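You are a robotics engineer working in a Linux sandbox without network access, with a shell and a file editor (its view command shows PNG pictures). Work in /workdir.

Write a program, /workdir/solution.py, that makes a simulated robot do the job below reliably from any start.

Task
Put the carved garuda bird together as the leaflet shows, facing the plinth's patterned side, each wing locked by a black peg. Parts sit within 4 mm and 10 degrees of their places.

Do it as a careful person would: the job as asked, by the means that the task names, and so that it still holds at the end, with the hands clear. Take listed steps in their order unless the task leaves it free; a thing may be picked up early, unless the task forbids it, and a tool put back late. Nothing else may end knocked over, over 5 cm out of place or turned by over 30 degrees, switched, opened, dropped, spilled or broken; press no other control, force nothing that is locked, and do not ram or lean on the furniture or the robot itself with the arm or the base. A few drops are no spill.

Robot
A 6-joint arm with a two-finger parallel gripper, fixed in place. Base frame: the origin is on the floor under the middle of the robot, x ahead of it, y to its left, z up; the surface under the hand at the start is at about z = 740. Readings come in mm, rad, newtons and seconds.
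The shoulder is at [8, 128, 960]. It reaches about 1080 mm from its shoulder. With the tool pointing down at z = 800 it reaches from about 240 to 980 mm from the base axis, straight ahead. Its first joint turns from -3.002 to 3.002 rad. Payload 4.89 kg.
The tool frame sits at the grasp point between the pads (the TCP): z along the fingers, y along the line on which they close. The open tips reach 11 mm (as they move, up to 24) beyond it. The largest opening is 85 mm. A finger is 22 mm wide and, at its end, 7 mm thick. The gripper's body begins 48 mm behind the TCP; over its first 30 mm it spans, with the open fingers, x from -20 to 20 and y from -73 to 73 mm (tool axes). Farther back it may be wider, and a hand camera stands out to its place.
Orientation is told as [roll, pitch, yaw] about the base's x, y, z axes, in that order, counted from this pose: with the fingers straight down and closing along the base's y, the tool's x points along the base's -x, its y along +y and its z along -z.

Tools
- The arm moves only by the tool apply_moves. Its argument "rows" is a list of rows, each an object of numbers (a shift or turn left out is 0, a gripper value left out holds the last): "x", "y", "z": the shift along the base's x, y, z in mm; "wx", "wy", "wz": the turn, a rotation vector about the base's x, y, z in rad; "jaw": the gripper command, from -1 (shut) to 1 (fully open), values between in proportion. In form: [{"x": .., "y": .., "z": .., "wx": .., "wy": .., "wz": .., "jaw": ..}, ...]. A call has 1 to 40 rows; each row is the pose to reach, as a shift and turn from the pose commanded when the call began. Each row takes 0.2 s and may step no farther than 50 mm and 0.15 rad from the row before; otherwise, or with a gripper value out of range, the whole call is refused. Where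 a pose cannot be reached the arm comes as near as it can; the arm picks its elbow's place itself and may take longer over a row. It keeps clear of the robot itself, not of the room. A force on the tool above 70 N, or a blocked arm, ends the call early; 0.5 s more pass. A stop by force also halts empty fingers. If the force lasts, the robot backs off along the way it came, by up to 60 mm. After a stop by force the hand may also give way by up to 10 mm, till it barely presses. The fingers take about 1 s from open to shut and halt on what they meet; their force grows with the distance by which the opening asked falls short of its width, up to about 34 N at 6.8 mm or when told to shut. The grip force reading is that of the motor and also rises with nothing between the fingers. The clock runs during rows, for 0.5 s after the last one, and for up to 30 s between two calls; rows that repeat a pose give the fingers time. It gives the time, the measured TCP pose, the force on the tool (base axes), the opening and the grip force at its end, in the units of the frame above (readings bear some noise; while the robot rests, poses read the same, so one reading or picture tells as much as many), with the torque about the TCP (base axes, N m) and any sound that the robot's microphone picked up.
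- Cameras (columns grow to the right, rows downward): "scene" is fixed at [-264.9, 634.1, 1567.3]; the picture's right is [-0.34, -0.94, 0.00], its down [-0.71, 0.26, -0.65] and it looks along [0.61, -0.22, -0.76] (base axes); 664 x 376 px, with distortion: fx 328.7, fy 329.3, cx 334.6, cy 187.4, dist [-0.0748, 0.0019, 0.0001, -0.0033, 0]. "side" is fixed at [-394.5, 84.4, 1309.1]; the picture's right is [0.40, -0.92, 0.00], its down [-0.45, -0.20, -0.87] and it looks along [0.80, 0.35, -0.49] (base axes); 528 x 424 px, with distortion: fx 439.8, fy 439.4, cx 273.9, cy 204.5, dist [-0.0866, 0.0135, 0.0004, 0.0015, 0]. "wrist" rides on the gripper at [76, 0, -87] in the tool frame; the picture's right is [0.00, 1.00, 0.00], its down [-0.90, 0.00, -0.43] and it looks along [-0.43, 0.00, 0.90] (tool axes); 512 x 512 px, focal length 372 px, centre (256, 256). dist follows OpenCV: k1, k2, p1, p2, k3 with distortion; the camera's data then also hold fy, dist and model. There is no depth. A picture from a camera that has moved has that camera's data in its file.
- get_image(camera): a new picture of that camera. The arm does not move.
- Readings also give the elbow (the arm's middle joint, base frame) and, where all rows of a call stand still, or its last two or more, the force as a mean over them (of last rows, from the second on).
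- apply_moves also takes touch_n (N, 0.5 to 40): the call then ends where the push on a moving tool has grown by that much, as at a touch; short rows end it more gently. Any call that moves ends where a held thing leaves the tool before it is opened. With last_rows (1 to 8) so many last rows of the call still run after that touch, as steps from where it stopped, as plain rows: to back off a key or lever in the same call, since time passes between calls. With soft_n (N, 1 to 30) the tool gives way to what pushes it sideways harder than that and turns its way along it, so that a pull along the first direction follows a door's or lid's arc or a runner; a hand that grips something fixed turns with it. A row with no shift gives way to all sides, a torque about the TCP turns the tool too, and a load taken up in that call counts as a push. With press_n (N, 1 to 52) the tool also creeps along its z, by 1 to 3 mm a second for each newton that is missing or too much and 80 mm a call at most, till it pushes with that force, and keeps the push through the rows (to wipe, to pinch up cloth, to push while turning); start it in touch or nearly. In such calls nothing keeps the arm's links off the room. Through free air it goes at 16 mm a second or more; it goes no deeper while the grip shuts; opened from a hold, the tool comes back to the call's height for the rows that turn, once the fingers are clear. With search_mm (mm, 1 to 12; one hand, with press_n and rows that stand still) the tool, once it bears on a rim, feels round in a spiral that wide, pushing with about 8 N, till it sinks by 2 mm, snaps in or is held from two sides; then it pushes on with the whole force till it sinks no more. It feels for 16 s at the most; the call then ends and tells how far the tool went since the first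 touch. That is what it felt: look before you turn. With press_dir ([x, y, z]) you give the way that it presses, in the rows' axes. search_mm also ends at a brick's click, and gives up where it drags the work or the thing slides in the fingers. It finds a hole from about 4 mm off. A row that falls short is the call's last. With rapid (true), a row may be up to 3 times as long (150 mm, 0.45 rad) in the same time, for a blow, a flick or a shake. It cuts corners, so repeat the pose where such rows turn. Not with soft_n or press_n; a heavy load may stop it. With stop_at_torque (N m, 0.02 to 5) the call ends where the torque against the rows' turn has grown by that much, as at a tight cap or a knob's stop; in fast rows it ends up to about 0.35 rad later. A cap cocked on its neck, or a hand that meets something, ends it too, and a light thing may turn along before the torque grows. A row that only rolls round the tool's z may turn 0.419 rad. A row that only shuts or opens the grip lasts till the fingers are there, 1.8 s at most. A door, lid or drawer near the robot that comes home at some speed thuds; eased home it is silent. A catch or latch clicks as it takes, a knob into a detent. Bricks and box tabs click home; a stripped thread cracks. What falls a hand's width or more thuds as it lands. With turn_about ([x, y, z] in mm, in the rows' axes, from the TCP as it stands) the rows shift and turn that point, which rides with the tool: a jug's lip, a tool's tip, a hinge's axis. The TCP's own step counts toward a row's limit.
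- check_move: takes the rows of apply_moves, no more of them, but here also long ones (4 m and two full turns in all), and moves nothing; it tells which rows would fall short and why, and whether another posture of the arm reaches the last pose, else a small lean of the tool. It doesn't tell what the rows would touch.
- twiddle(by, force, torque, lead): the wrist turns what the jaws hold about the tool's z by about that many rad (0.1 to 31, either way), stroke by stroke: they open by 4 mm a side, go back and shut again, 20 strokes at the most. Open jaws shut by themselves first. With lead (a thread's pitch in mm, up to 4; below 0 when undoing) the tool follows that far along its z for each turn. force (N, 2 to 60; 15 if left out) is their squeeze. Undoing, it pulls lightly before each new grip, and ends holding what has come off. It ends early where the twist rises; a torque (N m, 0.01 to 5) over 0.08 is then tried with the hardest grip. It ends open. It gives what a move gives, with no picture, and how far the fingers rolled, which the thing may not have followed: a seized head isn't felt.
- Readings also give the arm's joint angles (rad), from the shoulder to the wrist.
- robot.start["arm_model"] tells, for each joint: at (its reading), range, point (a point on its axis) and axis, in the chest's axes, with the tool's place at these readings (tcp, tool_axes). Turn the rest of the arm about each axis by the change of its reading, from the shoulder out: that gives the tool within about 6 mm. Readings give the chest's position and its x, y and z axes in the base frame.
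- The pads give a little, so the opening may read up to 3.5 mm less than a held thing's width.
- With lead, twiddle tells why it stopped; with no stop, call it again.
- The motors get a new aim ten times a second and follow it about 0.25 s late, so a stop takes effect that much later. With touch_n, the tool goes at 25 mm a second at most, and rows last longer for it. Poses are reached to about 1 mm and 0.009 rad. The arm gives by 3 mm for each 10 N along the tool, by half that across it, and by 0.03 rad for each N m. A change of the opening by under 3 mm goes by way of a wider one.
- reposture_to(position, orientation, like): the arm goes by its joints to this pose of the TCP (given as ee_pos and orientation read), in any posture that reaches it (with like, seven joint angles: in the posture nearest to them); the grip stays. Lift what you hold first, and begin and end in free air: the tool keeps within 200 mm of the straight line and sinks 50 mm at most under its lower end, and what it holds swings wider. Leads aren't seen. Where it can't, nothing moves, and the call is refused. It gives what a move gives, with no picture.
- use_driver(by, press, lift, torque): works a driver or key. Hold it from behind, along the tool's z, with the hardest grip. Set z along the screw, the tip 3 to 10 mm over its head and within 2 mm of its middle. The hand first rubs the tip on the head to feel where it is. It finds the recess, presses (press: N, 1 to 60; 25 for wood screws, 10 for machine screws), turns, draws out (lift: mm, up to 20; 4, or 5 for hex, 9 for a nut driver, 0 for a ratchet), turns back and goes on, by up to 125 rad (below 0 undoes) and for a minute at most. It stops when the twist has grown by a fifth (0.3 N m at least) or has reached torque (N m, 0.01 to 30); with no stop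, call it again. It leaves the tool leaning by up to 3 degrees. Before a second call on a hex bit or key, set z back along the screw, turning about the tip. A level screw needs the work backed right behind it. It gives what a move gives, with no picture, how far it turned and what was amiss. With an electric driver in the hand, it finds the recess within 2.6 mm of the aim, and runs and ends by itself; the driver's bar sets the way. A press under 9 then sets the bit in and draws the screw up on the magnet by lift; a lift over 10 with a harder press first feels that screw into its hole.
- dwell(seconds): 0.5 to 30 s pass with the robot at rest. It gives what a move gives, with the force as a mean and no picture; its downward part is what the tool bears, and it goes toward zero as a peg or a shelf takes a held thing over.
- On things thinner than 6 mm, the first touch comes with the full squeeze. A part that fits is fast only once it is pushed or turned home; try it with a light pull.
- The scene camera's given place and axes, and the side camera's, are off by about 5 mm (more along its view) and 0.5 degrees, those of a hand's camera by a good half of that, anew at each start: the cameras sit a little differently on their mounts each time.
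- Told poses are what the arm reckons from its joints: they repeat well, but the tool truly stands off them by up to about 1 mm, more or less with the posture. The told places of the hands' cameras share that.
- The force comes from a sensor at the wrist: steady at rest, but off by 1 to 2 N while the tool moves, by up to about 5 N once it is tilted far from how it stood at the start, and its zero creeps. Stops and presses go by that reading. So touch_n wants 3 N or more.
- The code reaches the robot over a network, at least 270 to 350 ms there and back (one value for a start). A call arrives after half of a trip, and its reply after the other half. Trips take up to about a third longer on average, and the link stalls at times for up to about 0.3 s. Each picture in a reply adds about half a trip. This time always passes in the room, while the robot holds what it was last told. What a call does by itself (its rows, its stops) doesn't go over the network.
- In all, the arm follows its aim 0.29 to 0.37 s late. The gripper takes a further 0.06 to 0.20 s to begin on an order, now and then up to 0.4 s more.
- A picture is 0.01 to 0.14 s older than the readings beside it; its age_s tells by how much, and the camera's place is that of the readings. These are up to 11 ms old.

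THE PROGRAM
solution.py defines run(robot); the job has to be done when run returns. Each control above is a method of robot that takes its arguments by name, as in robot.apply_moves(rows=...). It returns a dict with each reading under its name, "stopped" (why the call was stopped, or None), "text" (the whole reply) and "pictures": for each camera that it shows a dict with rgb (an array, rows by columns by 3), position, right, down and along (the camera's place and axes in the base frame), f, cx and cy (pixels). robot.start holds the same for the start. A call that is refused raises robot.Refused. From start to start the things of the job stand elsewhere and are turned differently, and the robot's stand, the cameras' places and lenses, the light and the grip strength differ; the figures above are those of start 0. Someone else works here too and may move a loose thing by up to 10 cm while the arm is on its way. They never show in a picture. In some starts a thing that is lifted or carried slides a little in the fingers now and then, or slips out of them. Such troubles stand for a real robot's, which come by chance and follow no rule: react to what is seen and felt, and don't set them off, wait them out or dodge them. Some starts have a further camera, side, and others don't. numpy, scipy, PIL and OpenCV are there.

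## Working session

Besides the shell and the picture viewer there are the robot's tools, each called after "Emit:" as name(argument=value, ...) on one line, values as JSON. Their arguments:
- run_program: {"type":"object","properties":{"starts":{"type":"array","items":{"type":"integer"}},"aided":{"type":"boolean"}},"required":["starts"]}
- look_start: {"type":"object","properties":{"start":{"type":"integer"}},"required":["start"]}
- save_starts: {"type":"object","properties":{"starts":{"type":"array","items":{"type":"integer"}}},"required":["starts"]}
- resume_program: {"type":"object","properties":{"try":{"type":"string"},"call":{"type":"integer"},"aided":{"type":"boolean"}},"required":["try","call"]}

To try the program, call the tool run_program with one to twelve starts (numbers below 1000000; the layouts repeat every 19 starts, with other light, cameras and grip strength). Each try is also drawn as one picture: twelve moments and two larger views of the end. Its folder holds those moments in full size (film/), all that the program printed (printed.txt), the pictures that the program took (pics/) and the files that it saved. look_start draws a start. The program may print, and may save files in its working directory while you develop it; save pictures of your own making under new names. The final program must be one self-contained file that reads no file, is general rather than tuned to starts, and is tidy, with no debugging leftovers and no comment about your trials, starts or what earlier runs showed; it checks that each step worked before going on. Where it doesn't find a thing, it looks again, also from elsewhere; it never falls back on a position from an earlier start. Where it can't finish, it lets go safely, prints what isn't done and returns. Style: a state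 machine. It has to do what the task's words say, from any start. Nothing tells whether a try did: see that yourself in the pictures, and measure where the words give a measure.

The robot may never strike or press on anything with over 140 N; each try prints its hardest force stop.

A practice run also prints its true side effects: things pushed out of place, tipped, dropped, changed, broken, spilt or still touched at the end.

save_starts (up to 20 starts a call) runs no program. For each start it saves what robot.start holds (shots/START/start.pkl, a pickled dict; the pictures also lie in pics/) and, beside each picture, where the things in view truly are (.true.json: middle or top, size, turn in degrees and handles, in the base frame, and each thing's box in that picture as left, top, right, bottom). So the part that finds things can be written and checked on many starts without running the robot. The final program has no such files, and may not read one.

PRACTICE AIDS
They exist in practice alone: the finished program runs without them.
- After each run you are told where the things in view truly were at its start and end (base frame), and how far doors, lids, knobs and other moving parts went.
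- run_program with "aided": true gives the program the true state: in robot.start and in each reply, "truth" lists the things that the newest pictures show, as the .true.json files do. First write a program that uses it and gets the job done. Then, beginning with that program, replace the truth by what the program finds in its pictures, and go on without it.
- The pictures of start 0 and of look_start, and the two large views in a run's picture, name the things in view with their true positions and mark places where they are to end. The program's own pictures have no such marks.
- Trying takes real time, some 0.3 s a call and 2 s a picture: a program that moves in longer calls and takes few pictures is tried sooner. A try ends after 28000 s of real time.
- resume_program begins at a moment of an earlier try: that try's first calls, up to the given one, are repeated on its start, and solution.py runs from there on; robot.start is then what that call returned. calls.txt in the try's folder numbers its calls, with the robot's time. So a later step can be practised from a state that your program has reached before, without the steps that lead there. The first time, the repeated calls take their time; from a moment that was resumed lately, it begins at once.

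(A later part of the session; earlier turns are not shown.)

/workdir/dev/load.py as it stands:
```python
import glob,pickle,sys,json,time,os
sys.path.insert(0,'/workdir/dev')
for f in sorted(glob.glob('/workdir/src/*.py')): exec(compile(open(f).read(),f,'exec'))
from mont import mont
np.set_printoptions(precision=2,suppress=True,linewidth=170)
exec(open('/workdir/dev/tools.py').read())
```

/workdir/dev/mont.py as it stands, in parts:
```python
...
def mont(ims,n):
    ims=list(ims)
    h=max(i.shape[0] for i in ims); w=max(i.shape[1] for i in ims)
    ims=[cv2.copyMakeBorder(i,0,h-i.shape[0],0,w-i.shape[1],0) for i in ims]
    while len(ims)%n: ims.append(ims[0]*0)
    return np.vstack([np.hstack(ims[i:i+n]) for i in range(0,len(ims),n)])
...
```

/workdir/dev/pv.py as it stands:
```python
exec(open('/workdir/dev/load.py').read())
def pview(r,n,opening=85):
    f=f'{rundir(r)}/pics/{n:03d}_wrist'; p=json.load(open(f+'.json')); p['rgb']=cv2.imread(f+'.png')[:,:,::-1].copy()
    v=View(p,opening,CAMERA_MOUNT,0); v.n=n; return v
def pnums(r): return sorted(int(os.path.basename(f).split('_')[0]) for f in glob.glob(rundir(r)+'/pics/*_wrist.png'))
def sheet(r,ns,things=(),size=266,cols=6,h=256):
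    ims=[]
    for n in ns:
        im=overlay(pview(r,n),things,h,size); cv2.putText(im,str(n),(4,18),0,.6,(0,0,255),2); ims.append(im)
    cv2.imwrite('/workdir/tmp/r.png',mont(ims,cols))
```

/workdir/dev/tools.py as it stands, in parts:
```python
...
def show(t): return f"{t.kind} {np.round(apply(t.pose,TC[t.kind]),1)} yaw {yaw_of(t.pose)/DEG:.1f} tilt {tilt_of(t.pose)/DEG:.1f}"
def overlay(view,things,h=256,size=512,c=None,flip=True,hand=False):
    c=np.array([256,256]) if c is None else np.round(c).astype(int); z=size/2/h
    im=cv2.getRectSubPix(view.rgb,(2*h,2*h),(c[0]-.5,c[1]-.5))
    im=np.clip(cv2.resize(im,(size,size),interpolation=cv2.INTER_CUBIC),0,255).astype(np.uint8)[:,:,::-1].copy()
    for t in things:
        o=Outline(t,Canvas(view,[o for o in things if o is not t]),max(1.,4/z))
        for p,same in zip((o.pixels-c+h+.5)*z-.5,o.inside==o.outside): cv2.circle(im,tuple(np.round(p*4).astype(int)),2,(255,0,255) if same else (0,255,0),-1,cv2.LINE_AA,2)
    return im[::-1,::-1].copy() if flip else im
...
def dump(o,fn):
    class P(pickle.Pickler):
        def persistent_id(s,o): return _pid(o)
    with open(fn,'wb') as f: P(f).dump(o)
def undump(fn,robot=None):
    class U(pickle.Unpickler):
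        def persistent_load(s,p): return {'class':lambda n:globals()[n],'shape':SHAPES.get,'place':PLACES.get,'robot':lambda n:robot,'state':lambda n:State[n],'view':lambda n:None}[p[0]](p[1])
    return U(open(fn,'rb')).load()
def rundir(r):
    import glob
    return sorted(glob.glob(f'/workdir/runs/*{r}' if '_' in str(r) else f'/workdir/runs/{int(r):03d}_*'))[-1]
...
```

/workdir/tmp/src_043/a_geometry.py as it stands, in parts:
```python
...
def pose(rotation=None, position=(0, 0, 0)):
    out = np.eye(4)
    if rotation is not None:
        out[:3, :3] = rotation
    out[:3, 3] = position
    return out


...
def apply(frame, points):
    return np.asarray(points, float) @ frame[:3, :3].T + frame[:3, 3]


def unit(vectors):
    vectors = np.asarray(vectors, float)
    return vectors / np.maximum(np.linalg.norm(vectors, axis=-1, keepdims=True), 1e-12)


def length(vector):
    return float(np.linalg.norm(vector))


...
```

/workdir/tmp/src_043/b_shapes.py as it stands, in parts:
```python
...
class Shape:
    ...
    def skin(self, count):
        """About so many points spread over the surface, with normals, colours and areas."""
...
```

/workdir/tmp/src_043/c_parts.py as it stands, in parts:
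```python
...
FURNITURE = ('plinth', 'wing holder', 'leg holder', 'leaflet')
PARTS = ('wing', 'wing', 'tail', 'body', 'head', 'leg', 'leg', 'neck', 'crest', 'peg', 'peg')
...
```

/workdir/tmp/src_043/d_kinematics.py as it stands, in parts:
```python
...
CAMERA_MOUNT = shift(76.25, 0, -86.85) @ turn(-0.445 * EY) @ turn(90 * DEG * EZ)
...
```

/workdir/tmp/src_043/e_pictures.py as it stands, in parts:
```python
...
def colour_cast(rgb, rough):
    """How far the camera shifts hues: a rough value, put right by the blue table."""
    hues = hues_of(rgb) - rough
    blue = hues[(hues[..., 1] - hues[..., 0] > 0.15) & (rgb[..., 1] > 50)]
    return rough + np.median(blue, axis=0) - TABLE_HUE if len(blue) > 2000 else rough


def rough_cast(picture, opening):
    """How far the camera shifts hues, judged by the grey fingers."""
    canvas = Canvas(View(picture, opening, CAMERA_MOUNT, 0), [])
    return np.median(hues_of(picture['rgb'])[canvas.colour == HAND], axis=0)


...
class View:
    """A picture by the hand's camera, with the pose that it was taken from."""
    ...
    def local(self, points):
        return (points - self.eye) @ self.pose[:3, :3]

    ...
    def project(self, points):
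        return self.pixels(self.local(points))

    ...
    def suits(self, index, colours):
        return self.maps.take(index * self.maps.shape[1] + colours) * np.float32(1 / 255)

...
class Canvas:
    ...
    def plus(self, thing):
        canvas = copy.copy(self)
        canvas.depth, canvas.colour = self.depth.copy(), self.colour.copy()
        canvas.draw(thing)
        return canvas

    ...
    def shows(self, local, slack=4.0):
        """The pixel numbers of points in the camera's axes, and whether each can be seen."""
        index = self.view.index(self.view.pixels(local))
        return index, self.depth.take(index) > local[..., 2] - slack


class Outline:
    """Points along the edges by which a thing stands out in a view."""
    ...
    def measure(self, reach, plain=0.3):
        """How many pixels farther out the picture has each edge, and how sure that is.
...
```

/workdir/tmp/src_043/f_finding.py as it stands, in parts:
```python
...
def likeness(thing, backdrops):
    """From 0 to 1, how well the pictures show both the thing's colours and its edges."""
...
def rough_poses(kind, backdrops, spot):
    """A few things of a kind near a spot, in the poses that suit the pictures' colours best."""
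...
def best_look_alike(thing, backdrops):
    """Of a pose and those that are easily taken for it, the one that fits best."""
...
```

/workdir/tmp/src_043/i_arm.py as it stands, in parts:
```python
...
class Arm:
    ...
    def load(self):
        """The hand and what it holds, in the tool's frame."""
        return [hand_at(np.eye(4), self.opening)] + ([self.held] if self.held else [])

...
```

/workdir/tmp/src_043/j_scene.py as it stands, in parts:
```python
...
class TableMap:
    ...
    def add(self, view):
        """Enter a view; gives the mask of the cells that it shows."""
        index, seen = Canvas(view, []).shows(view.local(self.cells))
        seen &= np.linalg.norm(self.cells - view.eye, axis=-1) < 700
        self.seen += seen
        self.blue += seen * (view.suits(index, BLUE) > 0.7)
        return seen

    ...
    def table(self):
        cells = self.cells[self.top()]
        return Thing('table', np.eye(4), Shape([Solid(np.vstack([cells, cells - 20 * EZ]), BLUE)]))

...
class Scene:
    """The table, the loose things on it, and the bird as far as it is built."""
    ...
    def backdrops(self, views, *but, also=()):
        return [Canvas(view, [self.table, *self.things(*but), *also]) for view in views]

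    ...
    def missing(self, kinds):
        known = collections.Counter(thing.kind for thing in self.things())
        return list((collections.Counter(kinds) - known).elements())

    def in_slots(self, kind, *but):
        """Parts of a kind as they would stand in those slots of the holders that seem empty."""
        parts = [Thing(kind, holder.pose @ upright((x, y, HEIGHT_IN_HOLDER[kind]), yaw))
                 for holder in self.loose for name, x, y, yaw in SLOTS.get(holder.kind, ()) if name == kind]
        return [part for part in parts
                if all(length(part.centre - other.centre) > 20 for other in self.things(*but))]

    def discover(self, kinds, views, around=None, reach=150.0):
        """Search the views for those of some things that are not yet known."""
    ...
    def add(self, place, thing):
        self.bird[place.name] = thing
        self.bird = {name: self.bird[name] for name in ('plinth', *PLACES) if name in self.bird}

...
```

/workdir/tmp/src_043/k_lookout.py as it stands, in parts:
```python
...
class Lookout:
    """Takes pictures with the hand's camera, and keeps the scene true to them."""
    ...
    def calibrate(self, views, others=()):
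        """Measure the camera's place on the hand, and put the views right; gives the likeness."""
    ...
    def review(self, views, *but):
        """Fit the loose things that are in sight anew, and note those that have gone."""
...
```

```bash
cd /workdir && rm -f tmp/r.png && python3 -c "
exec(open('dev/pv.py').read())
r='043_start101'
n=pnums(r)
ns=[k for k in n if k<=62]+[k for k in n if 256<=k<=323]
print(len(ns))
sheet(r, ns[:42], size=228, cols=7)
"; cat dev/trace.py | head -120; sed -n '/^PARTS/,/^class Place/p;/^FURNITURE/p' src/c_parts.py
```

```text
37


# ---- development trace ----
import sys, time, pickle, os, io, traceback, resource
np.set_printoptions(precision=2, suppress=True, linewidth=200)
cv2.setNumThreads(1)
exec(open('/workdir/dev/tools.py').read())
RNG = np.random.default_rng(); SEEN = set(); NOW = None
class Tap:
    def __init__(s, robot): s.r = robot; s.start = robot.start; s.Refused = robot.Refused; s.n = 0; s.truth = robot.start.get('truth'); s.clock = 0; s.pics = 0
    def __getattr__(s, name):
        def call(**kw):
            t = time.time()
            pl = JOB.plan and JOB.plan.place
            forced = name == 'apply_moves' and NOW == 'CARRY' and pl and len(kw['rows']) > 8 and len(JOB.scene.bird) not in SEEN
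            if forced:
                SEEN.add(len(JOB.scene.bird)); forced = RNG.random() < DROPS.get(pl.kind, 0)
            if forced:
                k = RNG.integers(1, len(kw['rows']) - 1); R = kw['rows']; jaw = min(1., 2 * (JOB.arm.opening + 10) / 85 - 1)
                kw = dict(rows=(R[:k] + [dict(r, jaw=jaw) for r in (R[k:k + 2] + [R[k + 1]] * 3)])[-40:] if k < 36 else R[:35] + [dict(R[34], jaw=jaw)] * 5)
                o = s.r.apply_moves(**kw); s.n += 1; o['stopped'] = 'the held thing left the tool'
                print(f'    #{s.n} FORCED DROP {pl.name} at', o['ee_pos']); return o
            try: o = getattr(s.r, name)(**kw)
            except s.Refused as e:
                s.n += 1; print(f'    #{s.n} {name} REFUSED {e}'); raise
            s.n += 1; s.truth = o.get('truth') or s.truth; s.clock = o.get('clock', s.clock)
            if name == 'apply_moves':
                r = kw['rows'][-1]
                print(f"    #{s.n} move {len(kw['rows'])} {np.round([r[k] for k in 'xyz'],1)} j{r.get('jaw',9):.1f} t{kw.get('touch_n')} -> {o['ee_pos']} F{o['force']} w{o['width']} {o['stopped'] or ''}", *[f'{k}:{v}' for k, v in o.items() if k not in s.start and 'joints allow' not in k and k != 'mean force'])
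            elif name == 'get_image':
                s.pic = o['pictures'][kw['camera']]
            elif name == 'check_move':
                if 'would fall short' in o: 
                    import re; r = kw['rows'][int(re.search(r'row (\d+)', o['text'])[1]) - 1]; A = JOB.arm.aim
                    T = pose(turn([r['wx'], r['wy'], r['wz']])[:3, :3] @ A[:3, :3], A[:3, 3] + [r[k] for k in 'xyz'])
                    print(f'    #{s.n} check q', joints_for(T), o['text'][:200])
            else: print(f'    #{s.n} {name}', o['text'][:200].replace('\n', ' '))
            return o
        return call
def truth_near(kind, p):
    c = [t for t in (TAP.truth or []) if NAMES.get(t['name']) == kind]
    return min(c, key=lambda t: length(np.array(t['centre']) - p)) if c else None
def vs(thing):
    c = apply(thing.pose, TC[thing.kind]); t = truth_near(thing.kind, c)
    return show(thing) + (f" | err {np.round(c - t['centre'], 1)} tyaw {t['yaw']:.0f} ttilt {t['tilt']}" if t else '')
def wrap_fn(owner, name, after):
    f = owner[name] if isinstance(owner, dict) else getattr(owner, name)
    def g(*a, **k):
        t = time.process_time(); o = f(*a, **k); after(o, time.process_time() - t, *a, **k); return o
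    if isinstance(owner, dict): owner[name] = g
    else: setattr(owner, name, g)
def on_look(v, dt, arm, *a, **k):
    v.n = TAP.n; os.makedirs('v', exist_ok=True)
    p = dict(TAP.pic); p['rgb'] = cv2.imencode('.png', p['rgb'], [cv2.IMWRITE_PNG_COMPRESSION, 1])[1]
    dump(dict(pic=p, opening=arm.opening, mount=arm.mount, cast=np.median(arm.casts, axis=0), truth=TAP.truth, job=JOB), f'v/{TAP.n:04d}.pkl')
    print(f'    #{TAP.n} look eye {np.round(v.eye)}')
def on_like(o, dt, thing, B):
    if sys._getframe(2).f_code.co_name in ('<lambda>', 'best_fit'): return
    print(f'      like {o:.2f} [{sys._getframe(2).f_code.co_name}] {vs(thing)}')
def on_best(o, dt, G, *a, **k):
    print(f'      best {o[1]:.2f} [{sys._getframe(2).f_code.co_name} {len(G)}] {vs(o[0])}')
wrap_fn(globals(), 'best_fit', on_best)
def on_sight(o, dt, job, *a, **k):
    o = job.misfit(); pl = job.plan.place; H = job.arm.tool @ job.arm.held.pose; G = nearest_same(pl.kind, job.plan.goal, H)
    g0 = job.arm.held.first; h = job.arm.held.pose
    print(f'  sight {dt:.1f}s out {o[0] - pl.depth:.1f} gap {o[0]:.1f} tipoff {apply(inverse(G) @ H, pl.tip) - pl.tip} ang {o[2] / DEG:.1f} inhand {apply(h, job.plan.grasp.point) - apply(g0, job.plan.grasp.point)} {turn_between(g0, h) / DEG}')
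    for n in {'plinth', pl.parent}: print('      ', vs(job.scene.bird[n]))
def on_plans(o, dt, part, *a, **k):
    print(f'  plans {len(o)} {dt:.1f}s')
    for p in (o[:1] if isinstance(o, list) else []):
        g = p.grasp; print(f'     {p.place and p.place.name} w{g.width} open {g.opening}/{p.opening} lift {g.lift} cost {g.cost:.1f} short {p.short} tcp {g.frame[:3, 3]} z {g.frame[:3, 2]} y {g.frame[:3, 1]} lean {np.arccos(-(part.pose @ g.frame)[2, 2] * .99999) / DEG:.0f}/{np.arccos(-(p.goal @ g.frame)[2, 2] * .99999) / DEG:.0f}')
def on_seated(o, dt, lk, place, *a, **k):
    o, mer = o
    if o: m = lk.scene.misfit(place, o); print(f'  SEATED {place.name} like {mer:.2f} gap {m[0]:.2f} beside {m[1]:.2f} ang {m[2] / DEG:.1f} {vs(o)}')
wrap_fn(Arm, 'look', on_look); wrap_fn(globals(), 'likeness', on_like); wrap_fn(Job, 'sight', on_sight)
wrap_fn(Lookout, 'find_seated', on_seated)
wrap_fn(HeldPart, '__init__', lambda o, dt, h, *a: setattr(h, 'first', h.pose))
wrap_fn(HeldPart, 'track', lambda o, dt, h, b, *a: print(f'      held {o:.2f} {dt:.1f}s {vs(h.at(b.view.tool @ h.pose))}'))
for _n in ('fitting_plans', 'resting_plans'):
    if _n in globals(): wrap_fn(globals(), _n, on_plans)
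SETBACKS = (Mishap,)
def run(robot):
    global TAP, JOB, NOW
    out = sys.stdout; sys.stdout = open('log.txt', 'w', buffering=1)
    TAP = Tap(robot); JOB = job = Job(TAP); state = State.SURVEY; t0 = time.time()
    if RESUME:
        d = undump(RESUME, TAP); JOB = job = d['job']; state = State[d['state']]; TAP.n = d['n']
    try:
        while state is not State.DONE:
            os.makedirs('s', exist_ok=True); dump(dict(job=job, state=state.name, n=TAP.n), f's/{TAP.n:04d}_{state.name}.pkl')
            print(f'== {state.name} {job.part and job.part.kind} #{TAP.n} clock {TAP.clock} cpu {time.process_time():.0f} real {time.time() - t0:.0f}')
            if eval(STOP): break
            NOW = state.name; last, state = state, job.step(state)
            if last.name in ('SURVEY', 'SEARCH', 'CALIBRATE', 'FINISH'):
                D = inverse(CAMERA_MOUNT) @ job.arm.mount; print('  mount', D[:3, 3], turn_between(np.eye(4), D) / DEG, 'missing', job.scene.missing(FURNITURE + PARTS))
                for t in job.scene.things(): print('   HAVE', vs(t))
    except Exception:
        traceback.print_exc(file=sys.stdout); print(traceback.format_exc().splitlines()[-1], file=out)
    msg = f'END {state.name} undone {[p.name for p in job.undone()]} clock {TAP.clock} cpu {time.process_time():.0f} real {time.time() - t0:.0f} MB {resource.getrusage(0).ru_maxrss // 1024}'
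    print(msg); print(msg, file=out); sys.stdout = out
FURNITURE = ('plinth', 'wing holder', 'leg holder', 'leaflet')
PARTS = ('wing', 'wing', 'tail', 'body', 'head', 'leg', 'leg', 'neck', 'crest', 'peg', 'peg')
SYMMETRY = {'peg': 36, 'tail': 2, 'neck': 4, 'crest': 2}
TWISTING, ROLLING, THIN = ('leg', 'neck', 'head'), ('head',), ('peg', 'tail', 'crest')
HEIGHT_IN_HOLDER = {'wing': 20.0, 'tail': 12.0, 'crest': 11.0, 'peg': 3.5}

# The holders' slots: for which part, where, and how it is turned there.
SLOTS = {'wing holder': (('wing', 12, 50, np.pi), ('wing', 8, -45, 0), ('tail', -90, -49, 0)),
         'leg holder': (('crest', 75, -43, 0), ('peg', -25, -42.5, 0), ('peg', -80, -42.5, 0))}


def same_poses(kind, frame):
    """All the poses in which a part is just the same as in this one."""
    count = SYMMETRY.get(kind, 1)
    return [frame @ turn(2 * np.pi * k / count * EZ) for k in range(count)]


def nearest_same(kind, frame, other):
    return max(same_poses(kind, frame), key=lambda same: (same * other)[:3, :3].sum())


class Place:
```

View /workdir/tmp/r.png

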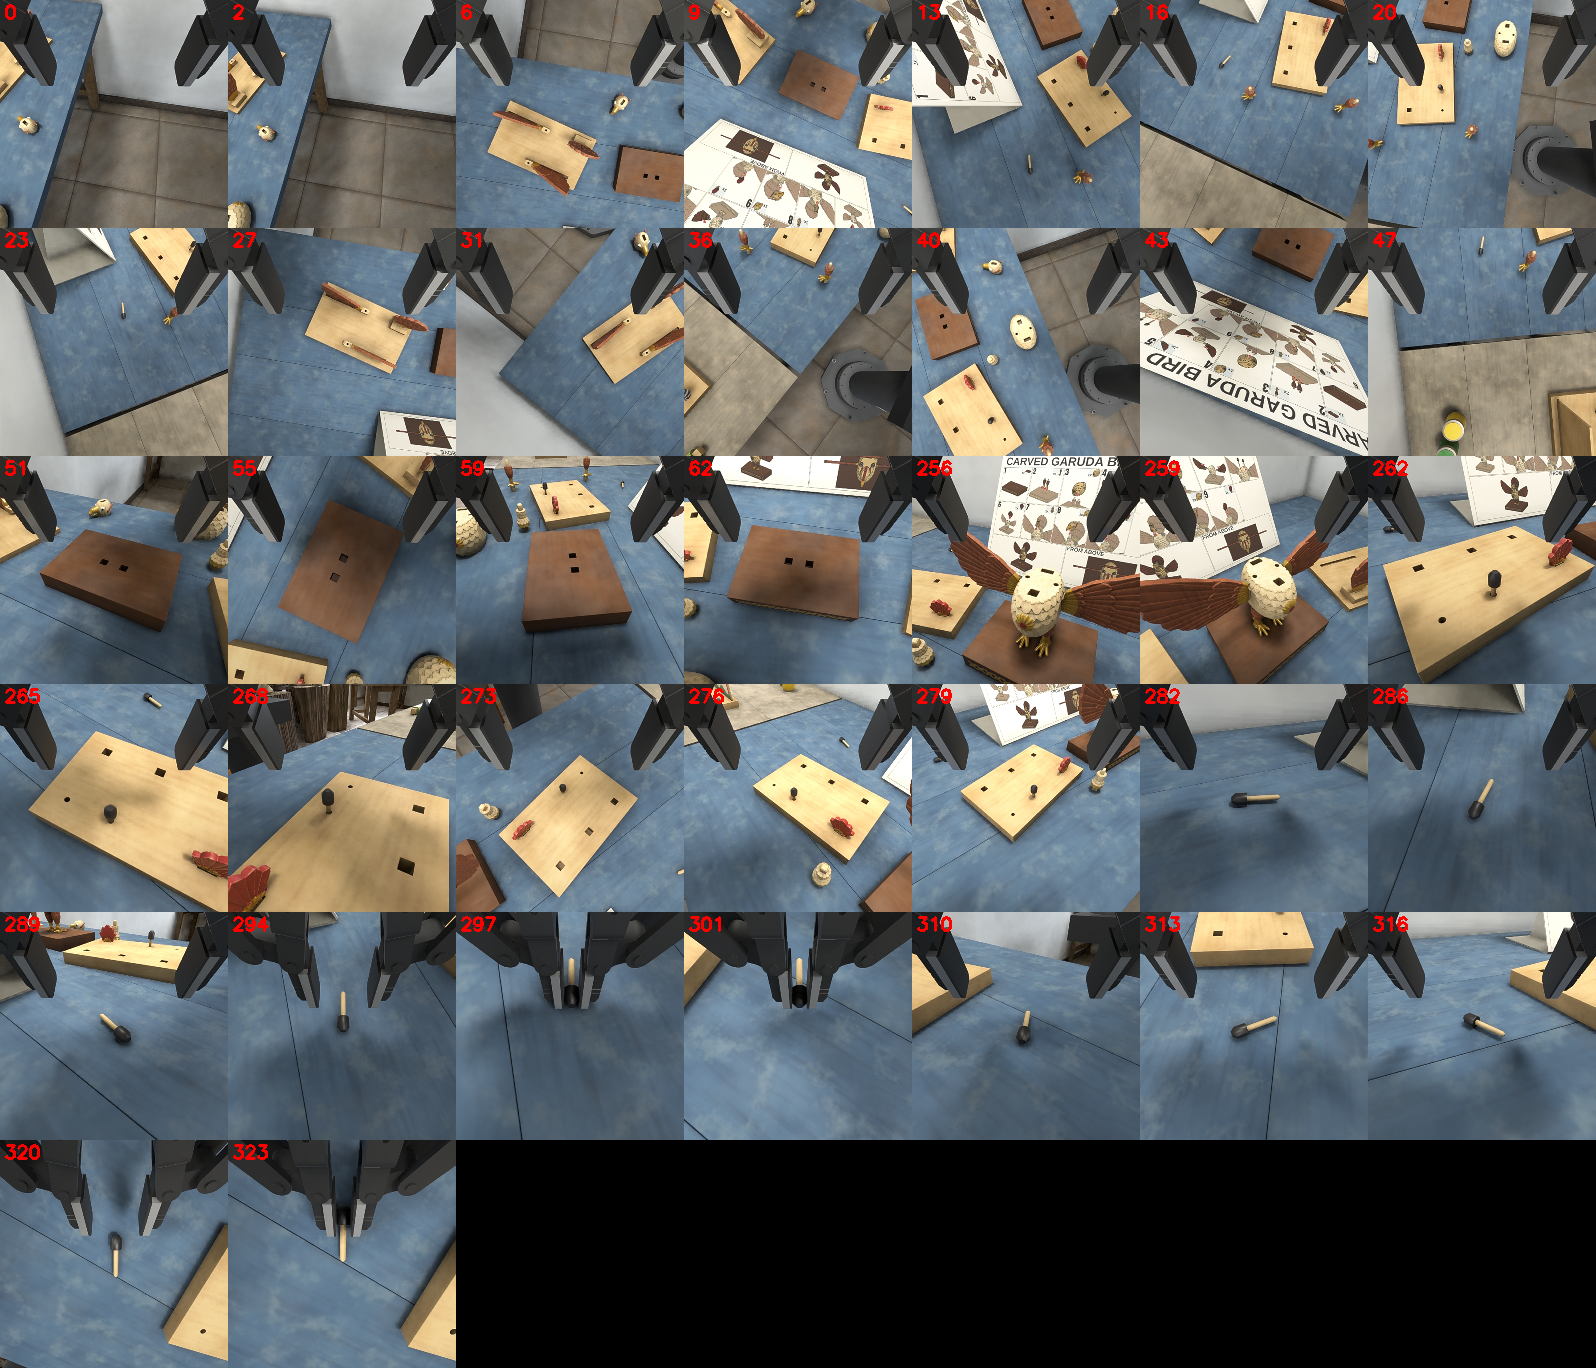

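```bash
cd /workdir && cat src/e_pictures.py; sed -n '/^class Arm/,/def rows/p' src/i_arm.py; sed -n '/^def peg_shape/,/^def neck_shape/p;/^def leg_holder_shape/,/^def leaflet/p' src/c_parts.py; cat runs/043_start101/pics/262_wrist.json
```

```text
# ----------------------------------------------------------------------------
# Pictures, and what they should show.
# ----------------------------------------------------------------------------

# Each paint runs along a line in the plane of log(red / green) and log(blue / green).
PAINTS = np.array([[(-0.15, 0.14), (-0.28, 0.26)], [(0.14, -0.26), (0.27, -0.47)],
                   [(0.29, -0.20), (0.40, -0.38)], [(0.43, -0.21), (0.64, -0.54)],
                   [(0.50, -0.02), (1.10, -0.13)], [(0.20, -0.63), (0.40, -1.30)],
                   [(0.00, 0.01), (0.07, -0.08)]])
TABLE_HUE = np.array([-0.17, 0.17])
HUE_STEP = 0.012


def ramp(values, zero, one):
    return np.clip((values - zero) / (one - zero), 0, 1)


def hues_of(rgb):
    logs = np.log(cv2.GaussianBlur(rgb.astype(np.float32), (0, 0), 0.7) + 4)
    return logs[..., ::2] - logs[..., 1:2]


def colour_cast(rgb, rough):
    """How far the camera shifts hues: a rough value, put right by the blue table."""
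    hues = hues_of(rgb) - rough
    blue = hues[(hues[..., 1] - hues[..., 0] > 0.15) & (rgb[..., 1] > 50)]
    return rough + np.median(blue, axis=0) - TABLE_HUE if len(blue) > 2000 else rough


def rough_cast(picture, opening):
    """How far the camera shifts hues, judged by the grey fingers."""
    canvas = Canvas(View(picture, opening, CAMERA_MOUNT, 0), [])
    return np.median(hues_of(picture['rgb'])[canvas.colour == HAND], axis=0)


@functools.cache
def paint_table():
    """For a grid of hues, how likely each paint is."""
    steps = (np.arange(256) - 127.5) * HUE_STEP
    hues = np.stack(np.meshgrid(steps, steps, indexing='ij'), -1)[:, :, None] - PAINTS[:, 0]
    spans = PAINTS[:, 1] - PAINTS[:, 0]
    along = np.clip((hues * spans).sum(-1) / (spans ** 2).sum(-1), 0, 1)
    squares = ((hues - along[..., None] * spans) ** 2).sum(-1)
    weights = (1 + squares / 0.12 ** 2) ** -3.0
    return (weights / weights.sum(-1, keepdims=True)).astype(np.float32)


def colour_maps(rgb, cast):
    """For each pixel, from 0 to 255, how well it suits each colour of the shapes."""
    hues = hues_of(rgb) - cast
    index = np.clip(hues / HUE_STEP + 128, 0, 255).astype(int)
    *paints, grey = np.moveaxis(paint_table()[index[..., 0], index[..., 1]], -1, 0)
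    light = cv2.GaussianBlur(rgb[..., 0].astype(np.float32), (0, 0), 0.7)
    around = cv2.morphologyEx(light, cv2.MORPH_CLOSE, np.ones((45, 45), np.uint8))
    # Red and black take on some of the hue of wood nearby; in full light, wood is nearly white.
    paints[RED] = paints[RED] + paints[RUSSET] * ramp(hues[..., 0], 0.5, 0.72)
    warmth = hues[..., 0] - hues[..., 1]
    tinted = paints[WOOD] * ramp(warmth, 0.62, 0.42) * ramp(light / (around + 1), 0.5, 0.35)
    paints[WOOD] = paints[WOOD] - tinted + grey * ramp(light, 210, 235) * ramp(warmth, 0.03, 0.12)
    grey = grey + tinted
    white, other = grey * ramp(light, 80, 120), 0.7 * (1 - paints[BLUE])
    maps = [*paints, grey * ramp(light, 130, 80), white,
            ramp(light / (around + 1), 0.8, 0.55) * (1 - paints[BLUE]),
            paints[BROWN] + paints[WOOD] + paints[GOLD],
            other + 0.3 * white, other, np.ones_like(light)]
    return (np.stack(maps, -1) * 255).astype(np.uint8).reshape(-1, len(maps))


class View:
    """A picture by the hand's camera, with the pose that it was taken from."""

    def __init__(self, picture, opening, mount, cast):
        self.rgb = picture['rgb']
        self.height, self.width = self.rgb.shape[:2]
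        self.focal, self.middle = picture['f'], np.array([picture['cx'], picture['cy']]) - 0.5
        axes = Rotation.from_matrix(np.c_[picture['right'], picture['down'], picture['along']])
        self.tool = pose(axes.as_matrix(), picture['position']) @ inverse(CAMERA_MOUNT)
        self.hand = hand_at(self.tool, opening)
        self.pose = self.tool @ mount
        self.maps = colour_maps(self.rgb, cast)

    @property
    def eye(self):
        return self.pose[:3, 3]

    def local(self, points):
        return (points - self.eye) @ self.pose[:3, :3]

    def pixels(self, local):
        return local[..., :2] / np.maximum(local[..., 2:], 1) * self.focal + self.middle

    def project(self, points):
        return self.pixels(self.local(points))

    def index(self, pixels):
        """The nearest pixels' numbers; 0, a pixel that is never used, if out of the picture."""
        column, row = np.moveaxis((pixels + 0.5).astype(np.int32), -1, 0)
        inside = (column > 0) & (column < self.width) & (row > 0) & (row < self.height)
        return (row * self.width + column) * inside

    def suits(self, index, colours):
        return self.maps.take(index * self.maps.shape[1] + colours) * np.float32(1 / 255)

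    def share_of(self, colour):
        return self.maps[:, colour].mean() / 255

    def grain(self):
        """For each pixel, how clear an edge it lies on, as a vector at twice the edge's angle."""
        logs = np.log(cv2.GaussianBlur(self.rgb.astype(np.float32), (0, 0), 0.8) + 25)
        down, right = np.gradient(logs, axis=(0, 1))
        doubled = np.stack([right ** 2 - down ** 2, 2 * right * down], -1).sum(2)
        slope = np.sqrt(np.linalg.norm(doubled, axis=-1)) + 1e-6
        return doubled / (slope * (cv2.GaussianBlur(slope, (0, 0), 2.2) + 0.02))[..., None]

    def sample(self, pixels):
        return cv2.remap(self.rgb, pixels.astype(np.float32), None, cv2.INTER_CUBIC,
                         borderMode=cv2.BORDER_REPLICATE).astype(np.float32)


class Canvas:
    """What a view shows if some things are where they are thought to be."""

    NEAREST = 5.0

    def __init__(self, view, things):
        self.view = view
        self.depth = np.full((view.height, view.width), 1e4, np.float32)
        self.colour = np.full(self.depth.shape, ROOM, np.uint8)
        self.draw(view.hand)
        self.depth = cv2.erode(self.depth, np.ones((5, 5), np.uint8))
        self.depth[0, 0] = -1e4
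        self.colour[self.depth < 1e4] = HAND
        for thing in things:
            self.draw(thing)

    def plus(self, thing):
        canvas = copy.copy(self)
        canvas.depth, canvas.colour = self.depth.copy(), self.colour.copy()
        canvas.draw(thing)
        return canvas

    def draw(self, thing):
        view = self.view
        frame = inverse(view.pose) @ thing.pose
        eye = inverse(frame)[:3, 3]
        for piece in thing.shape.pieces:
            rows, columns = self.covered(apply(frame, piece.ends))
            planes = piece.planes[piece.front(eye)]
            if len(rows) and len(planes):
                slopes = -planes[:, :3] @ frame[:3, :3].T / (planes @ np.r_[eye, 1])[:, None]
                rays = (np.array([columns, rows]) - view.middle[:, None]) / view.focal
                nearness = (slopes[:, :2] @ rays + slopes[:, 2:]).min(0)
                depth = 1 / np.maximum(nearness, 1 / apply(frame, piece.vertices)[:, 2].max())
                seen = depth < self.depth[rows, columns]
                self.depth[rows[seen], columns[seen]] = depth[seen]
                self.colour[rows[seen], columns[seen]] = piece.colour

    def covered(self, ends):
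        """The rows and columns of the pixels within a convex piece, given its edges."""
        ahead = ends[..., 2] > self.NEAREST
        a, b = np.moveaxis(ends[ahead[:, 0] != ahead[:, 1]], 1, 0)
        cuts = a + (b - a) * (self.NEAREST - a[:, 2:]) / (b - a)[:, 2:]
        corners = self.view.pixels(np.vstack([ends[ahead], cuts]))
        low = np.maximum(corners.min(0, initial=1e6), 0).astype(int)
        size = np.minimum(corners.max(0, initial=-2) + 2, self.depth.shape[::-1]).astype(int) - low
        if size.min() <= 0:
            return (), ()
        mask = np.zeros(size[::-1], np.uint8)
        cv2.fillConvexPoly(mask, cv2.convexHull(((corners - low) * 8).astype(np.int32)), 1, shift=3)
        return rows + low[1], columns + low[0]

    def surplus(self, index, colours):
        """By how much some colours suit some pixels better than those drawn there."""
        return self.view.suits(index, colours) - self.view.suits(index, self.colour.take(index))

    def shows(self, local, slack=4.0):
        """The pixel numbers of points in the camera's axes, and whether each can be seen."""
        index = self.view.index(self.view.pixels(local))
        return index, self.depth.take(index) > local[..., 2] - slack


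class Outline:
    """Points along the edges by which a thing stands out in a view."""

    def __init__(self, thing, backdrop, spacing=3.0):
        self.view = view = backdrop.view
        eye = apply(inverse(thing.pose), view.eye)
        edges = [piece.outline(eye) for piece in thing.shape.pieces]
        counts = [len(ends) for ends in edges]
        colours = np.repeat([piece.colour for piece in thing.shape.pieces], counts)
        hubs = np.repeat([piece.vertices.mean(0) for piece in thing.shape.pieces], counts, axis=0)
        ends, hubs = apply(thing.pose, np.vstack(edges)), apply(thing.pose, hubs)
        spans = np.diff(view.project(ends), axis=1)[:, 0]
        lengths = np.minimum(np.linalg.norm(spans, axis=1), view.width)
        stations = np.arange(spacing / 2, lengths.sum(), spacing)
        edge = np.searchsorted(np.cumsum(lengths), stations)
        share = ((np.cumsum(lengths)[edge] - stations) / lengths[edge])[:, None]
        points = ends[edge, 0] * share + ends[edge, 1] * (1 - share)
        local = view.local(points)
        pixels, depth = view.pixels(local), local[:, 2]
        normals = unit(spans[edge, ::-1] * (1, -1))
        normals *= np.sign(((pixels - view.project(hubs[edge])) * normals).sum(1))[:, None]

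        canvas = backdrop.plus(thing)
        inner, outer = view.index(pixels - 1.5 * normals), view.index(pixels + 2 * normals)
        inside, outside = canvas.colour.take(inner), canvas.colour.take(outer)
        behind = canvas.depth.take(outer) - depth
        slack = 1 + 4 * depth / view.focal
        keep = ((inside == colours[edge]) & (outside != HAND) & (behind > -slack)
                & ((inside != outside) | (behind > 2 * slack)))
        self.points, self.pixels, self.normals = points[keep], pixels[keep], normals[keep]
        self.inside, self.outside = inside[keep], outside[keep]

    def measure(self, reach, plain=0.3):
        """How many pixels farther out the picture has each edge, and how sure that is.

        An edge with the same colour on both sides is at most as sure as `plain`.
        """
        view, count = self.view, len(self.points)
        if not count:
            return np.zeros(0), np.zeros(0)
        steps = np.arange(-reach - 3, reach + 3.1, 0.5)
        line = self.pixels[:, None] + self.normals[:, None] * steps[:, None]
        along = (self.normals[:, ::-1] * (1, -1))[:, None]
        shades = sum(view.sample(line + k * along) for k in (-1, 0, 1)) / 3
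        slope = np.linalg.norm(ndimage.gaussian_filter1d(shades, 1.2, axis=1, order=1), axis=2)
        index = view.index(line)
        lead = view.suits(index, self.inside[:, None]) - view.suits(index, self.outside[:, None])
        change = ramp(np.roll(lead, 5, axis=1) - np.roll(lead, -5, axis=1), 0.1, 0.8)
        change[self.inside == self.outside] = plain if reach < 4 else 0.0
        peaks = (slope >= np.roll(slope, 1, axis=1)) & (slope > np.roll(slope, -1, axis=1))
        sure = peaks * change * ramp(slope, 1, 4) * (np.abs(steps) <= reach)
        best = (sure * np.sqrt(slope) * np.exp(-0.5 * (steps / reach) ** 2)).argmax(1)
        before, peak, after = (slope[np.arange(count), best + k] for k in (-1, 0, 1))
        fine = 0.25 * (before - after) / np.minimum(before - 2 * peak + after, -1e-6)
        return steps[best] + np.clip(fine, -0.5, 0.5), sure[np.arange(count), best]

    def rates(self, pivot):
        """Pixels that each edge moves outward for a shift, and for a turn about the pivot."""
        local = self.view.local(self.points)
        inward = (self.normals * local[:, :2]).sum(1) / local[:, 2]
        rate = np.c_[self.normals, -inward] * self.view.focal / local[:, 2:]
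        rate = rate @ self.view.pose[:3, :3].T
        return np.c_[rate, np.cross(self.points - pivot, rate)]
class Arm:
    """Moves the tool through poses in the base frame, and takes pictures."""

    def __init__(self, robot):
        self.robot, self.reading = robot, robot.start
        self.mount, self.bias = CAMERA_MOUNT, np.zeros(6)
        self.casts = [rough_cast(robot.start['pictures']['wrist'], self.opening)]
        self.aim, self.held = self.tool, None

    @property
    def tool(self):
        """The measured pose, made to agree with the camera's."""
        axes = pose(Rotation.from_euler('xyz', self.reading['orientation']).as_matrix())
        return shift(*self.reading['ee_pos'] + self.bias[:3]) @ turn(self.bias[3:]) @ axes @ DOWN

    @property
    def opening(self):
        return float(np.clip(self.reading['width'], 0, WIDE_OPEN))

    @property
    def load(self):
        """The hand and what it holds, in the tool's frame."""
        return [hand_at(np.eye(4), self.opening)] + ([self.held] if self.held else [])

    def let_go(self):
        """Count the held part as held no more; gives it where the hand has it."""
        part, self.held = self.held.at(self.tool @ self.held.pose), None
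        return part

    def look(self, touching=False):
        picture = self.robot.get_image(camera='wrist')['pictures']['wrist']
        self.casts.append(colour_cast(picture['rgb'], np.median(self.casts, axis=0)))
        view = View(picture, self.opening, self.mount, np.median(self.casts, axis=0))
        self.bias += 0.2 * np.r_[(view.tool - self.tool)[:3, 3], turn_between(self.tool, view.tool)]
        if not touching:
            self.aim = blend(self.aim, view.tool, 0.6)
        return view

    def rows(self, poses, opening=None):
def peg_shape():
    return Shape([turned(WOOD, (1.25, 0), (2.55, 2.2), (2.55, 32)),
                  turned(BLACK, (5.85, 32), (5.85, 43), (2.7, 47))])


def tail_shape():
    root = [(11.2, 14), (19.8, 29), (10, 33.5)]
    blade = [(19.8, 29), (34, 54), (37.5, 80), (28.3, 92), (19, 102.6), (0, 109.2)]
    return Shape([tenon(16, 7, 14), plate(GOLD, 6, root + mirrored(root)),
                  plate(RUSSET, 5.4, blade + mirrored(blade))])


def neck_shape():
def leg_holder_shape():
    holes = [Mark(rectangle(11.2, 11.2, 22, x, 42.5)) for x in (-75, 0, 75)]
    holes += [Mark(ring(3, 22, x, -42.5, count=12)) for x in (-80, -25)]
    return Shape([block(WOOD, (220, 145, 0), (220, 145, 22))],
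                 [*holes, Mark(rectangle(15, 7, 22, 75, -42.5))])


def wing_holder_shape():
    slots = [Mark(rectangle(105, 8.4, 12, 57, -45)), Mark(rectangle(105, 8.4, 12, -42, 50)),
             Mark(rectangle(17, 8, 26, -90, -50))]
    return Shape([block(WOOD, (250, 150, 0), (250, 150, 12)),
                  block(WOOD, (44, 36, 12), (44, 36, 26), x=-90, y=-50)], slots)


def leaflet_shape():
{"position": [169.8, 427.3, 886.0], "right": [-0.8629, 0.5055, -0.002], "down": [0.3104, 0.533, 0.7871], "along": [0.3989, 0.6786, -0.6168], "f": 372.2, "cx": 256.0, "cy": 256.0, "age_s": 0.025}
```

```bash
cd /workdir && cat > dev/t40.py <<'E'
exec(open('/workdir/dev/pv.py').read())
import types
def allviews(r):
    V={}; casts=None
    for n in pnums(r):
        f=f'{rundir(r)}/pics/{n:03d}_wrist'; p=json.load(open(f+'.json')); p['rgb']=cv2.imread(f+'.png')[:,:,::-1].copy()
        if casts is None: casts=[rough_cast(p,85)]; continue
        casts.append(colour_cast(p['rgb'],np.median(casts,axis=0)))
        V[n]=(p,np.median(casts,axis=0))
    return V
def rebuild(r):
    P=allviews(r); ns=sorted(P)
    k=next(i for i,n in enumerate(ns) if P[n][0]['position'][2]<1030)
    mk=lambda n,m=CAMERA_MOUNT,o=85: View(P[n][0],o,m,P[n][1])
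    views=[mk(n) for n in ns[:k]]; close=[mk(n) for n in ns[k:k+5]]
    scene=Scene(views[0].tool); arm=types.SimpleNamespace(); lk=Lookout(arm,scene)
    for v in views: lk.chart.add(v)
    scene.table=lk.chart.table(); scene.discover(['plinth'],views); lk.calibrate(views); scene.discover(FURNITURE+PARTS,views)
    lk.calibrate(close,views); lk.review(views+close); scene.discover(FURNITURE+PARTS,views+close)
    return scene,arm.mount,{n:P[n][1] for n in ns}
if __name__=='__main__':
    r=sys.argv[1]; scene,m,c=rebuild(r); dump(dict(scene=scene,mount=m,casts=c),f'/workdir/tmp/sc_{r}.pkl')
    print(r,'missing',scene.missing(FURNITURE+PARTS),[show(t) for t in scene.loose if t.kind in('peg','wing','tail','wing holder')])
E
nproc; for s in 92 94 95 96 97 98 99 100 101 102 103 104; do echo 043_start$s; done | OMP_NUM_THREADS=1 xargs -P 4 -n1 python3 dev/t40.py
```

```text
2
043_start94 missing [] ['wing holder [724.7 402.9 753. ] yaw 4.4 tilt 0.0', 'wing [786.5 362.7 792.8] yaw 4.4 tilt 0.4', 'wing [682.9 449.5 793. ] yaw -175.5 tilt 0.3', 'tail [639.2 346.1 807. ] yaw -175.5 tilt 0.0', 'peg [-36.7 569.4 746.1] yaw 58.2 tilt 91.2', 'peg [102.9 411.9 746.2] yaw 97.6 tilt 90.0']
043_start92 missing [] ['wing holder [687.1 442.8 753. ] yaw 4.6 tilt 0.0', 'wing [644.7 489.7 792.9] yaw -176.0 tilt 0.5', 'wing [748.7 402.7 792.8] yaw 4.7 tilt 0.3', 'tail [602.6 385.1 807.3] yaw 3.7 tilt 0.2', 'peg [ 25.9 464.5 746.2] yaw 175.7 tilt 89.9', 'peg [ 30.6 556.9 760. ] yaw -101.7 tilt 39.6']
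043_start95 missing [] ['wing holder [751.2 436.2 753. ] yaw -8.9 tilt 0.0', 'wing [720.9 493.  792.7] yaw 170.7 tilt 0.6', 'wing [802.  383.1 792.9] yaw -8.7 tilt 0.3', 'tail [656.1 401.6 807.1] yaw 171.1 tilt 0.2', 'peg [ 72.9 391.8 748.2] yaw -18.9 tilt 91.5', 'peg [-20.7 587.  747. ] yaw -65.0 tilt 86.2']
043_start96 missing [] ['wing holder [804.2 375.6 753. ] yaw 10.6 tilt 0.0', 'wing [757.1 417.8 792.7] yaw -169.9 tilt 0.6', 'wing [869.5 341.7 793. ] yaw 11.1 tilt 0.1', 'tail [725.3 309.9 807.2] yaw 10.4 tilt 0.4', 'peg [ 65.6 456.4 745.1] yaw 19.4 tilt 91.1', 'peg [164.1 351.1 745.3] yaw 13.0 tilt 90.4']
043_start97 missing [] ['wing holder [763.8 450.  753. ] yaw -5.4 tilt 0.0', 'wing [817.3 399.7 792.8] yaw -5.4 tilt 0.3', 'wing [729.4 503.9 792.7] yaw 174.5 tilt 0.2', 'tail [669.6 410.7 807.4] yaw -5.1 tilt 0.0', 'peg [  7.5 460.4 746.3] yaw 42.9 tilt 91.1', 'peg [279.9 630.2 745.1] yaw -3.9 tilt 88.4']
043_start100 missing [] ['wing holder [708.4 432.8 753. ] yaw 15.8 tilt 0.0', 'wing [658.5 471.5 793. ] yaw -164.5 tilt 0.4', 'wing [776.7 405.8 792.8] yaw 15.8 tilt 0.5', 'tail [636.  361.6 807.2] yaw 16.0 tilt 0.1', 'peg [246.1 594.1 747. ] yaw 38.8 tilt 91.2', 'peg [ 98.1 715.9 746.2] yaw -31.8 tilt 91.0']
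043_start99 missing [] ['wing holder [677.4 451.7 753. ] yaw 1.6 tilt 0.0', 'wing [737.  408.6 792.7] yaw 1.9 tilt 0.4', 'wing [637.2 500.5 792.8] yaw -178.1 tilt 0.4', 'tail [589.8 399.2 807.2] yaw -178.7 tilt 0.1', 'peg [-86.5 650.  746.8] yaw 98.1 tilt 90.9', 'peg [-18.4 438.8 747.3] yaw 48.3 tilt 94.3']
043_start98 missing [] ['wing holder [854.2 333.1 753. ] yaw 19.8 tilt 0.0', 'wing [924.7 310.  792.8] yaw 19.9 tilt 0.4', 'wing [801.  366.3 792.7] yaw -160.1 tilt 0.5', 'tail [786.7 254.3 807.1] yaw 19.4 tilt 0.1', 'peg [156.7 410.8 746.5] yaw -159.0 tilt 89.9', 'peg [223.3 315.4 745.8] yaw 163.3 tilt 91.3']
043_start102 missing [] ['wing holder [628.8 453.8 753. ] yaw 9.3 tilt 0.0', 'wing [568.1 391.5 813.5] yaw -172.5 tilt 69.1', 'wing [583.  497.2 792.9] yaw -169.9 tilt 0.5', 'tail [693.6 420.1 771.4] yaw -168.0 tilt 75.1', 'peg [-44.7 523.  746.9] yaw -165.9 tilt 91.3', 'peg [-45.1 721.9 746. ] yaw 101.7 tilt 90.1']
043_start104 missing [] ['wing holder [842.5 346.2 753. ] yaw -16.8 tilt 0.0', 'wing [820.3 405.5 792.6] yaw 162.9 tilt 0.7', 'wing [885.6 286.3 792.9] yaw -16.6 tilt 0.5', 'tail [742.6 324.4 807.2] yaw -18.0 tilt 0.2', 'peg [113.3 493.1 745.7] yaw -24.7 tilt 92.6', 'peg [166.6 368.7 746.7] yaw 82.6 tilt 93.1']
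043_start103 missing [] ['wing holder [752.3 305.  753. ] yaw -1.3 tilt 0.0', 'wing [809.8 258.6 792.8] yaw -1.6 tilt 0.4', 'wing [714.8 355.5 793. ] yaw 179.1 tilt 0.4', 'tail [661.5 257.4 807.4] yaw 178.5 tilt 0.4', 'peg [309.  489.6 746.7] yaw 120.9 tilt 89.5', 'peg [150.8 377.  767. ] yaw -13.6 tilt 0.0']
043_start101 missing [] ['wing holder [793. 445. 753.] yaw -24.5 tilt 0.0', 'wing [778.8 506.2 792.9] yaw 155.4 tilt 0.2', 'wing [827.5 380.  792.8] yaw -24.4 tilt 0.3', 'tail [691.3 436.7 807.1] yaw 155.7 tilt 0.4', 'peg [181.1 777.2 746.5] yaw 72.3 tilt 89.8', 'peg [235.5 538.7 784.8] yaw 9.8 tilt 101.2']
```

```bash
cd /workdir && cat > dev/t41.py <<'E'
exec(open('/workdir/dev/pv.py').read())
def load(r):
    d=undump(f'/workdir/tmp/sc_{r}.pkl')
    def mk(n,o=85):
        f=f'{rundir(r)}/pics/{n:03d}_wrist'; p=json.load(open(f+'.json')); p['rgb']=cv2.imread(f+'.png')[:,:,::-1].copy()
        v=View(p,o,d['mount'],d['casts'][n]); v.n=n; return v
    return d['scene'],mk
def terms(thing,backdrops):
    points, normals, colours, _ = thing.shape.skin(1500)
    points, normals = apply(thing.pose, points), normals @ thing.pose[:3, :3].T
    for b in backdrops:
        view=b.view; index, seen = b.plus(thing).shows(view.local(points), 2.0); seen &= (unit(view.eye - points) * normals).sum(1) > 0.3
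        s=view.suits(index, colours); o=Outline(thing,b); off,sure=o.measure(3,plain=1.0); f=sure/(1+(off/2)**2)
        print('    ',view.n,f'd{length(view.eye-thing.centre):.0f}',{int(c):(int((seen&(colours==c)).sum()),round(float(s[seen&(colours==c)].mean()),2)) for c in set(colours[seen])},{(int(a),int(c)):(int(((o.inside==a)&(o.outside==c)).sum()),round(float(f[(o.inside==a)&(o.outside==c)].mean()),2)) for a,c in set(zip(o.inside,o.outside))})
if __name__=='__main__':
    scene,mk=load('043_start101'); peg=[t for t in scene.loose if t.kind=='peg'][1]
    print(dict(WOOD=WOOD,BLACK=BLACK,BLUE=BLUE,HOLE=HOLE))
    ims=[]
    for ns in ((262,265,268),(273,276,279),(417,420,423)):
        V=[mk(n) for n in ns]; B=scene.backdrops(V,peg)
        h=min(scene.in_slots('peg',peg),key=lambda h:length(h.centre-peg.centre))
        print('dist',length(h.centre-peg.centre))
        f=best_look_alike(h,B); print(ns,show(h),likeness(h,B),show(f),likeness(f,B)); terms(f,B)
        for s in (peg,rough_poses('peg',B,peg.centre)[0]):
            g=best_look_alike(s,B); print('   ',show(s),'->',show(g),likeness(g,B))
        ims+=[overlay(v,[f],50,300,v.project(f.centre)) for v in V]
    cv2.imwrite('tmp/r.png',mont(ims,5))
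E
rm -f tmp/r.png; python3 dev/t41.py
```

```text
{'WOOD': 1, 'BLACK': 6, 'BLUE': 0, 'HOLE': 8}
dist 23.127424811580543
(262, 265, 268) peg [238.7 524.2 767. ] yaw 3.1 tilt 0.0 0.7311314053078618 peg [239.5 524.2 767.1] yaw 1.3 tilt 0.0 0.7971778980837588
     262 d166 {1: (73, 0.78), 6: (310, 0.76)} {(6, 1): (39, 0.91), (1, 1): (4, 0.98), (1, 8): (1, 0.0)}
     265 d171 {1: (21, 0.8), 6: (263, 0.73)} {(6, 1): (34, 0.79), (6, 8): (1, 0.54)}
     268 d176 {1: (78, 0.87), 6: (308, 0.79)} {(6, 1): (37, 0.85), (1, 1): (5, 0.98), (1, 8): (1, 0.39)}
    peg [235.5 538.7 784.8] yaw 9.8 tilt 101.2 -> peg [249.9 533.6 782.2] yaw -57.8 tilt 88.3 0.5311095155698113
    peg [243.4 534.1 794.6] yaw 127.6 tilt 142.0 -> peg [250.8 533.  783.2] yaw -51.5 tilt 92.8 0.5371343864523074
dist 23.127424811580543
(273, 276, 279) peg [238.7 524.2 767. ] yaw 3.1 tilt 0.0 0.6460267558533015 peg [239.4 524.2 767. ] yaw 5.5 tilt 0.0 0.674396816004793
     273 d314 {1: (17, 0.91), 6: (249, 0.58)} {(6, 1): (17, 0.93), (6, 8): (1, 0.5)}
     276 d305 {1: (63, 0.68), 6: (296, 0.37)} {(6, 1): (20, 0.93)}
     279 d310 {1: (70, 0.85), 6: (316, 0.48)} {(6, 1): (20, 0.94)}
    peg [235.5 538.7 784.8] yaw 9.8 tilt 101.2 -> peg [251.7 533.7 778.1] yaw -56.0 tilt 82.5 0.6543191432621511
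    peg [236.9 538.4 790.8] yaw 159.5 tilt 121.0 -> peg [251.6 534.1 778.9] yaw -52.8 tilt 85.7 0.6605158681895318
dist 23.127424811580543
(417, 420, 423) peg [238.7 524.2 767. ] yaw 3.1 tilt 0.0 0.714765811029697 peg [239.4 524.2 767. ] yaw 1.8 tilt 0.0 0.8125014520477728
     417 d161 {1: (76, 0.86), 6: (308, 0.8)} {(6, 1): (30, 0.81), (1, 1): (4, 1.0), (1, 8): (2, 0.07), (6, 0): (10, 0.97)}
     420 d169 {1: (23, 0.88), 6: (254, 0.83)} {(6, 1): (33, 0.93), (6, 8): (2, 0.67)}
     423 d173 {1: (80, 0.8), 6: (310, 0.69)} {(6, 1): (37, 0.89), (1, 1): (4, 0.99), (1, 8): (1, 0.0)}
    peg [235.5 538.7 784.8] yaw 9.8 tilt 101.2 -> peg [224.9 516.3 778.5] yaw 117.7 tilt 69.8 0.503155296376828
    peg [238.  540.1 782. ] yaw -155.9 tilt 91.1 -> peg [228.2 513.8 776.2] yaw 127.8 tilt 62.3 0.516128224233055
```

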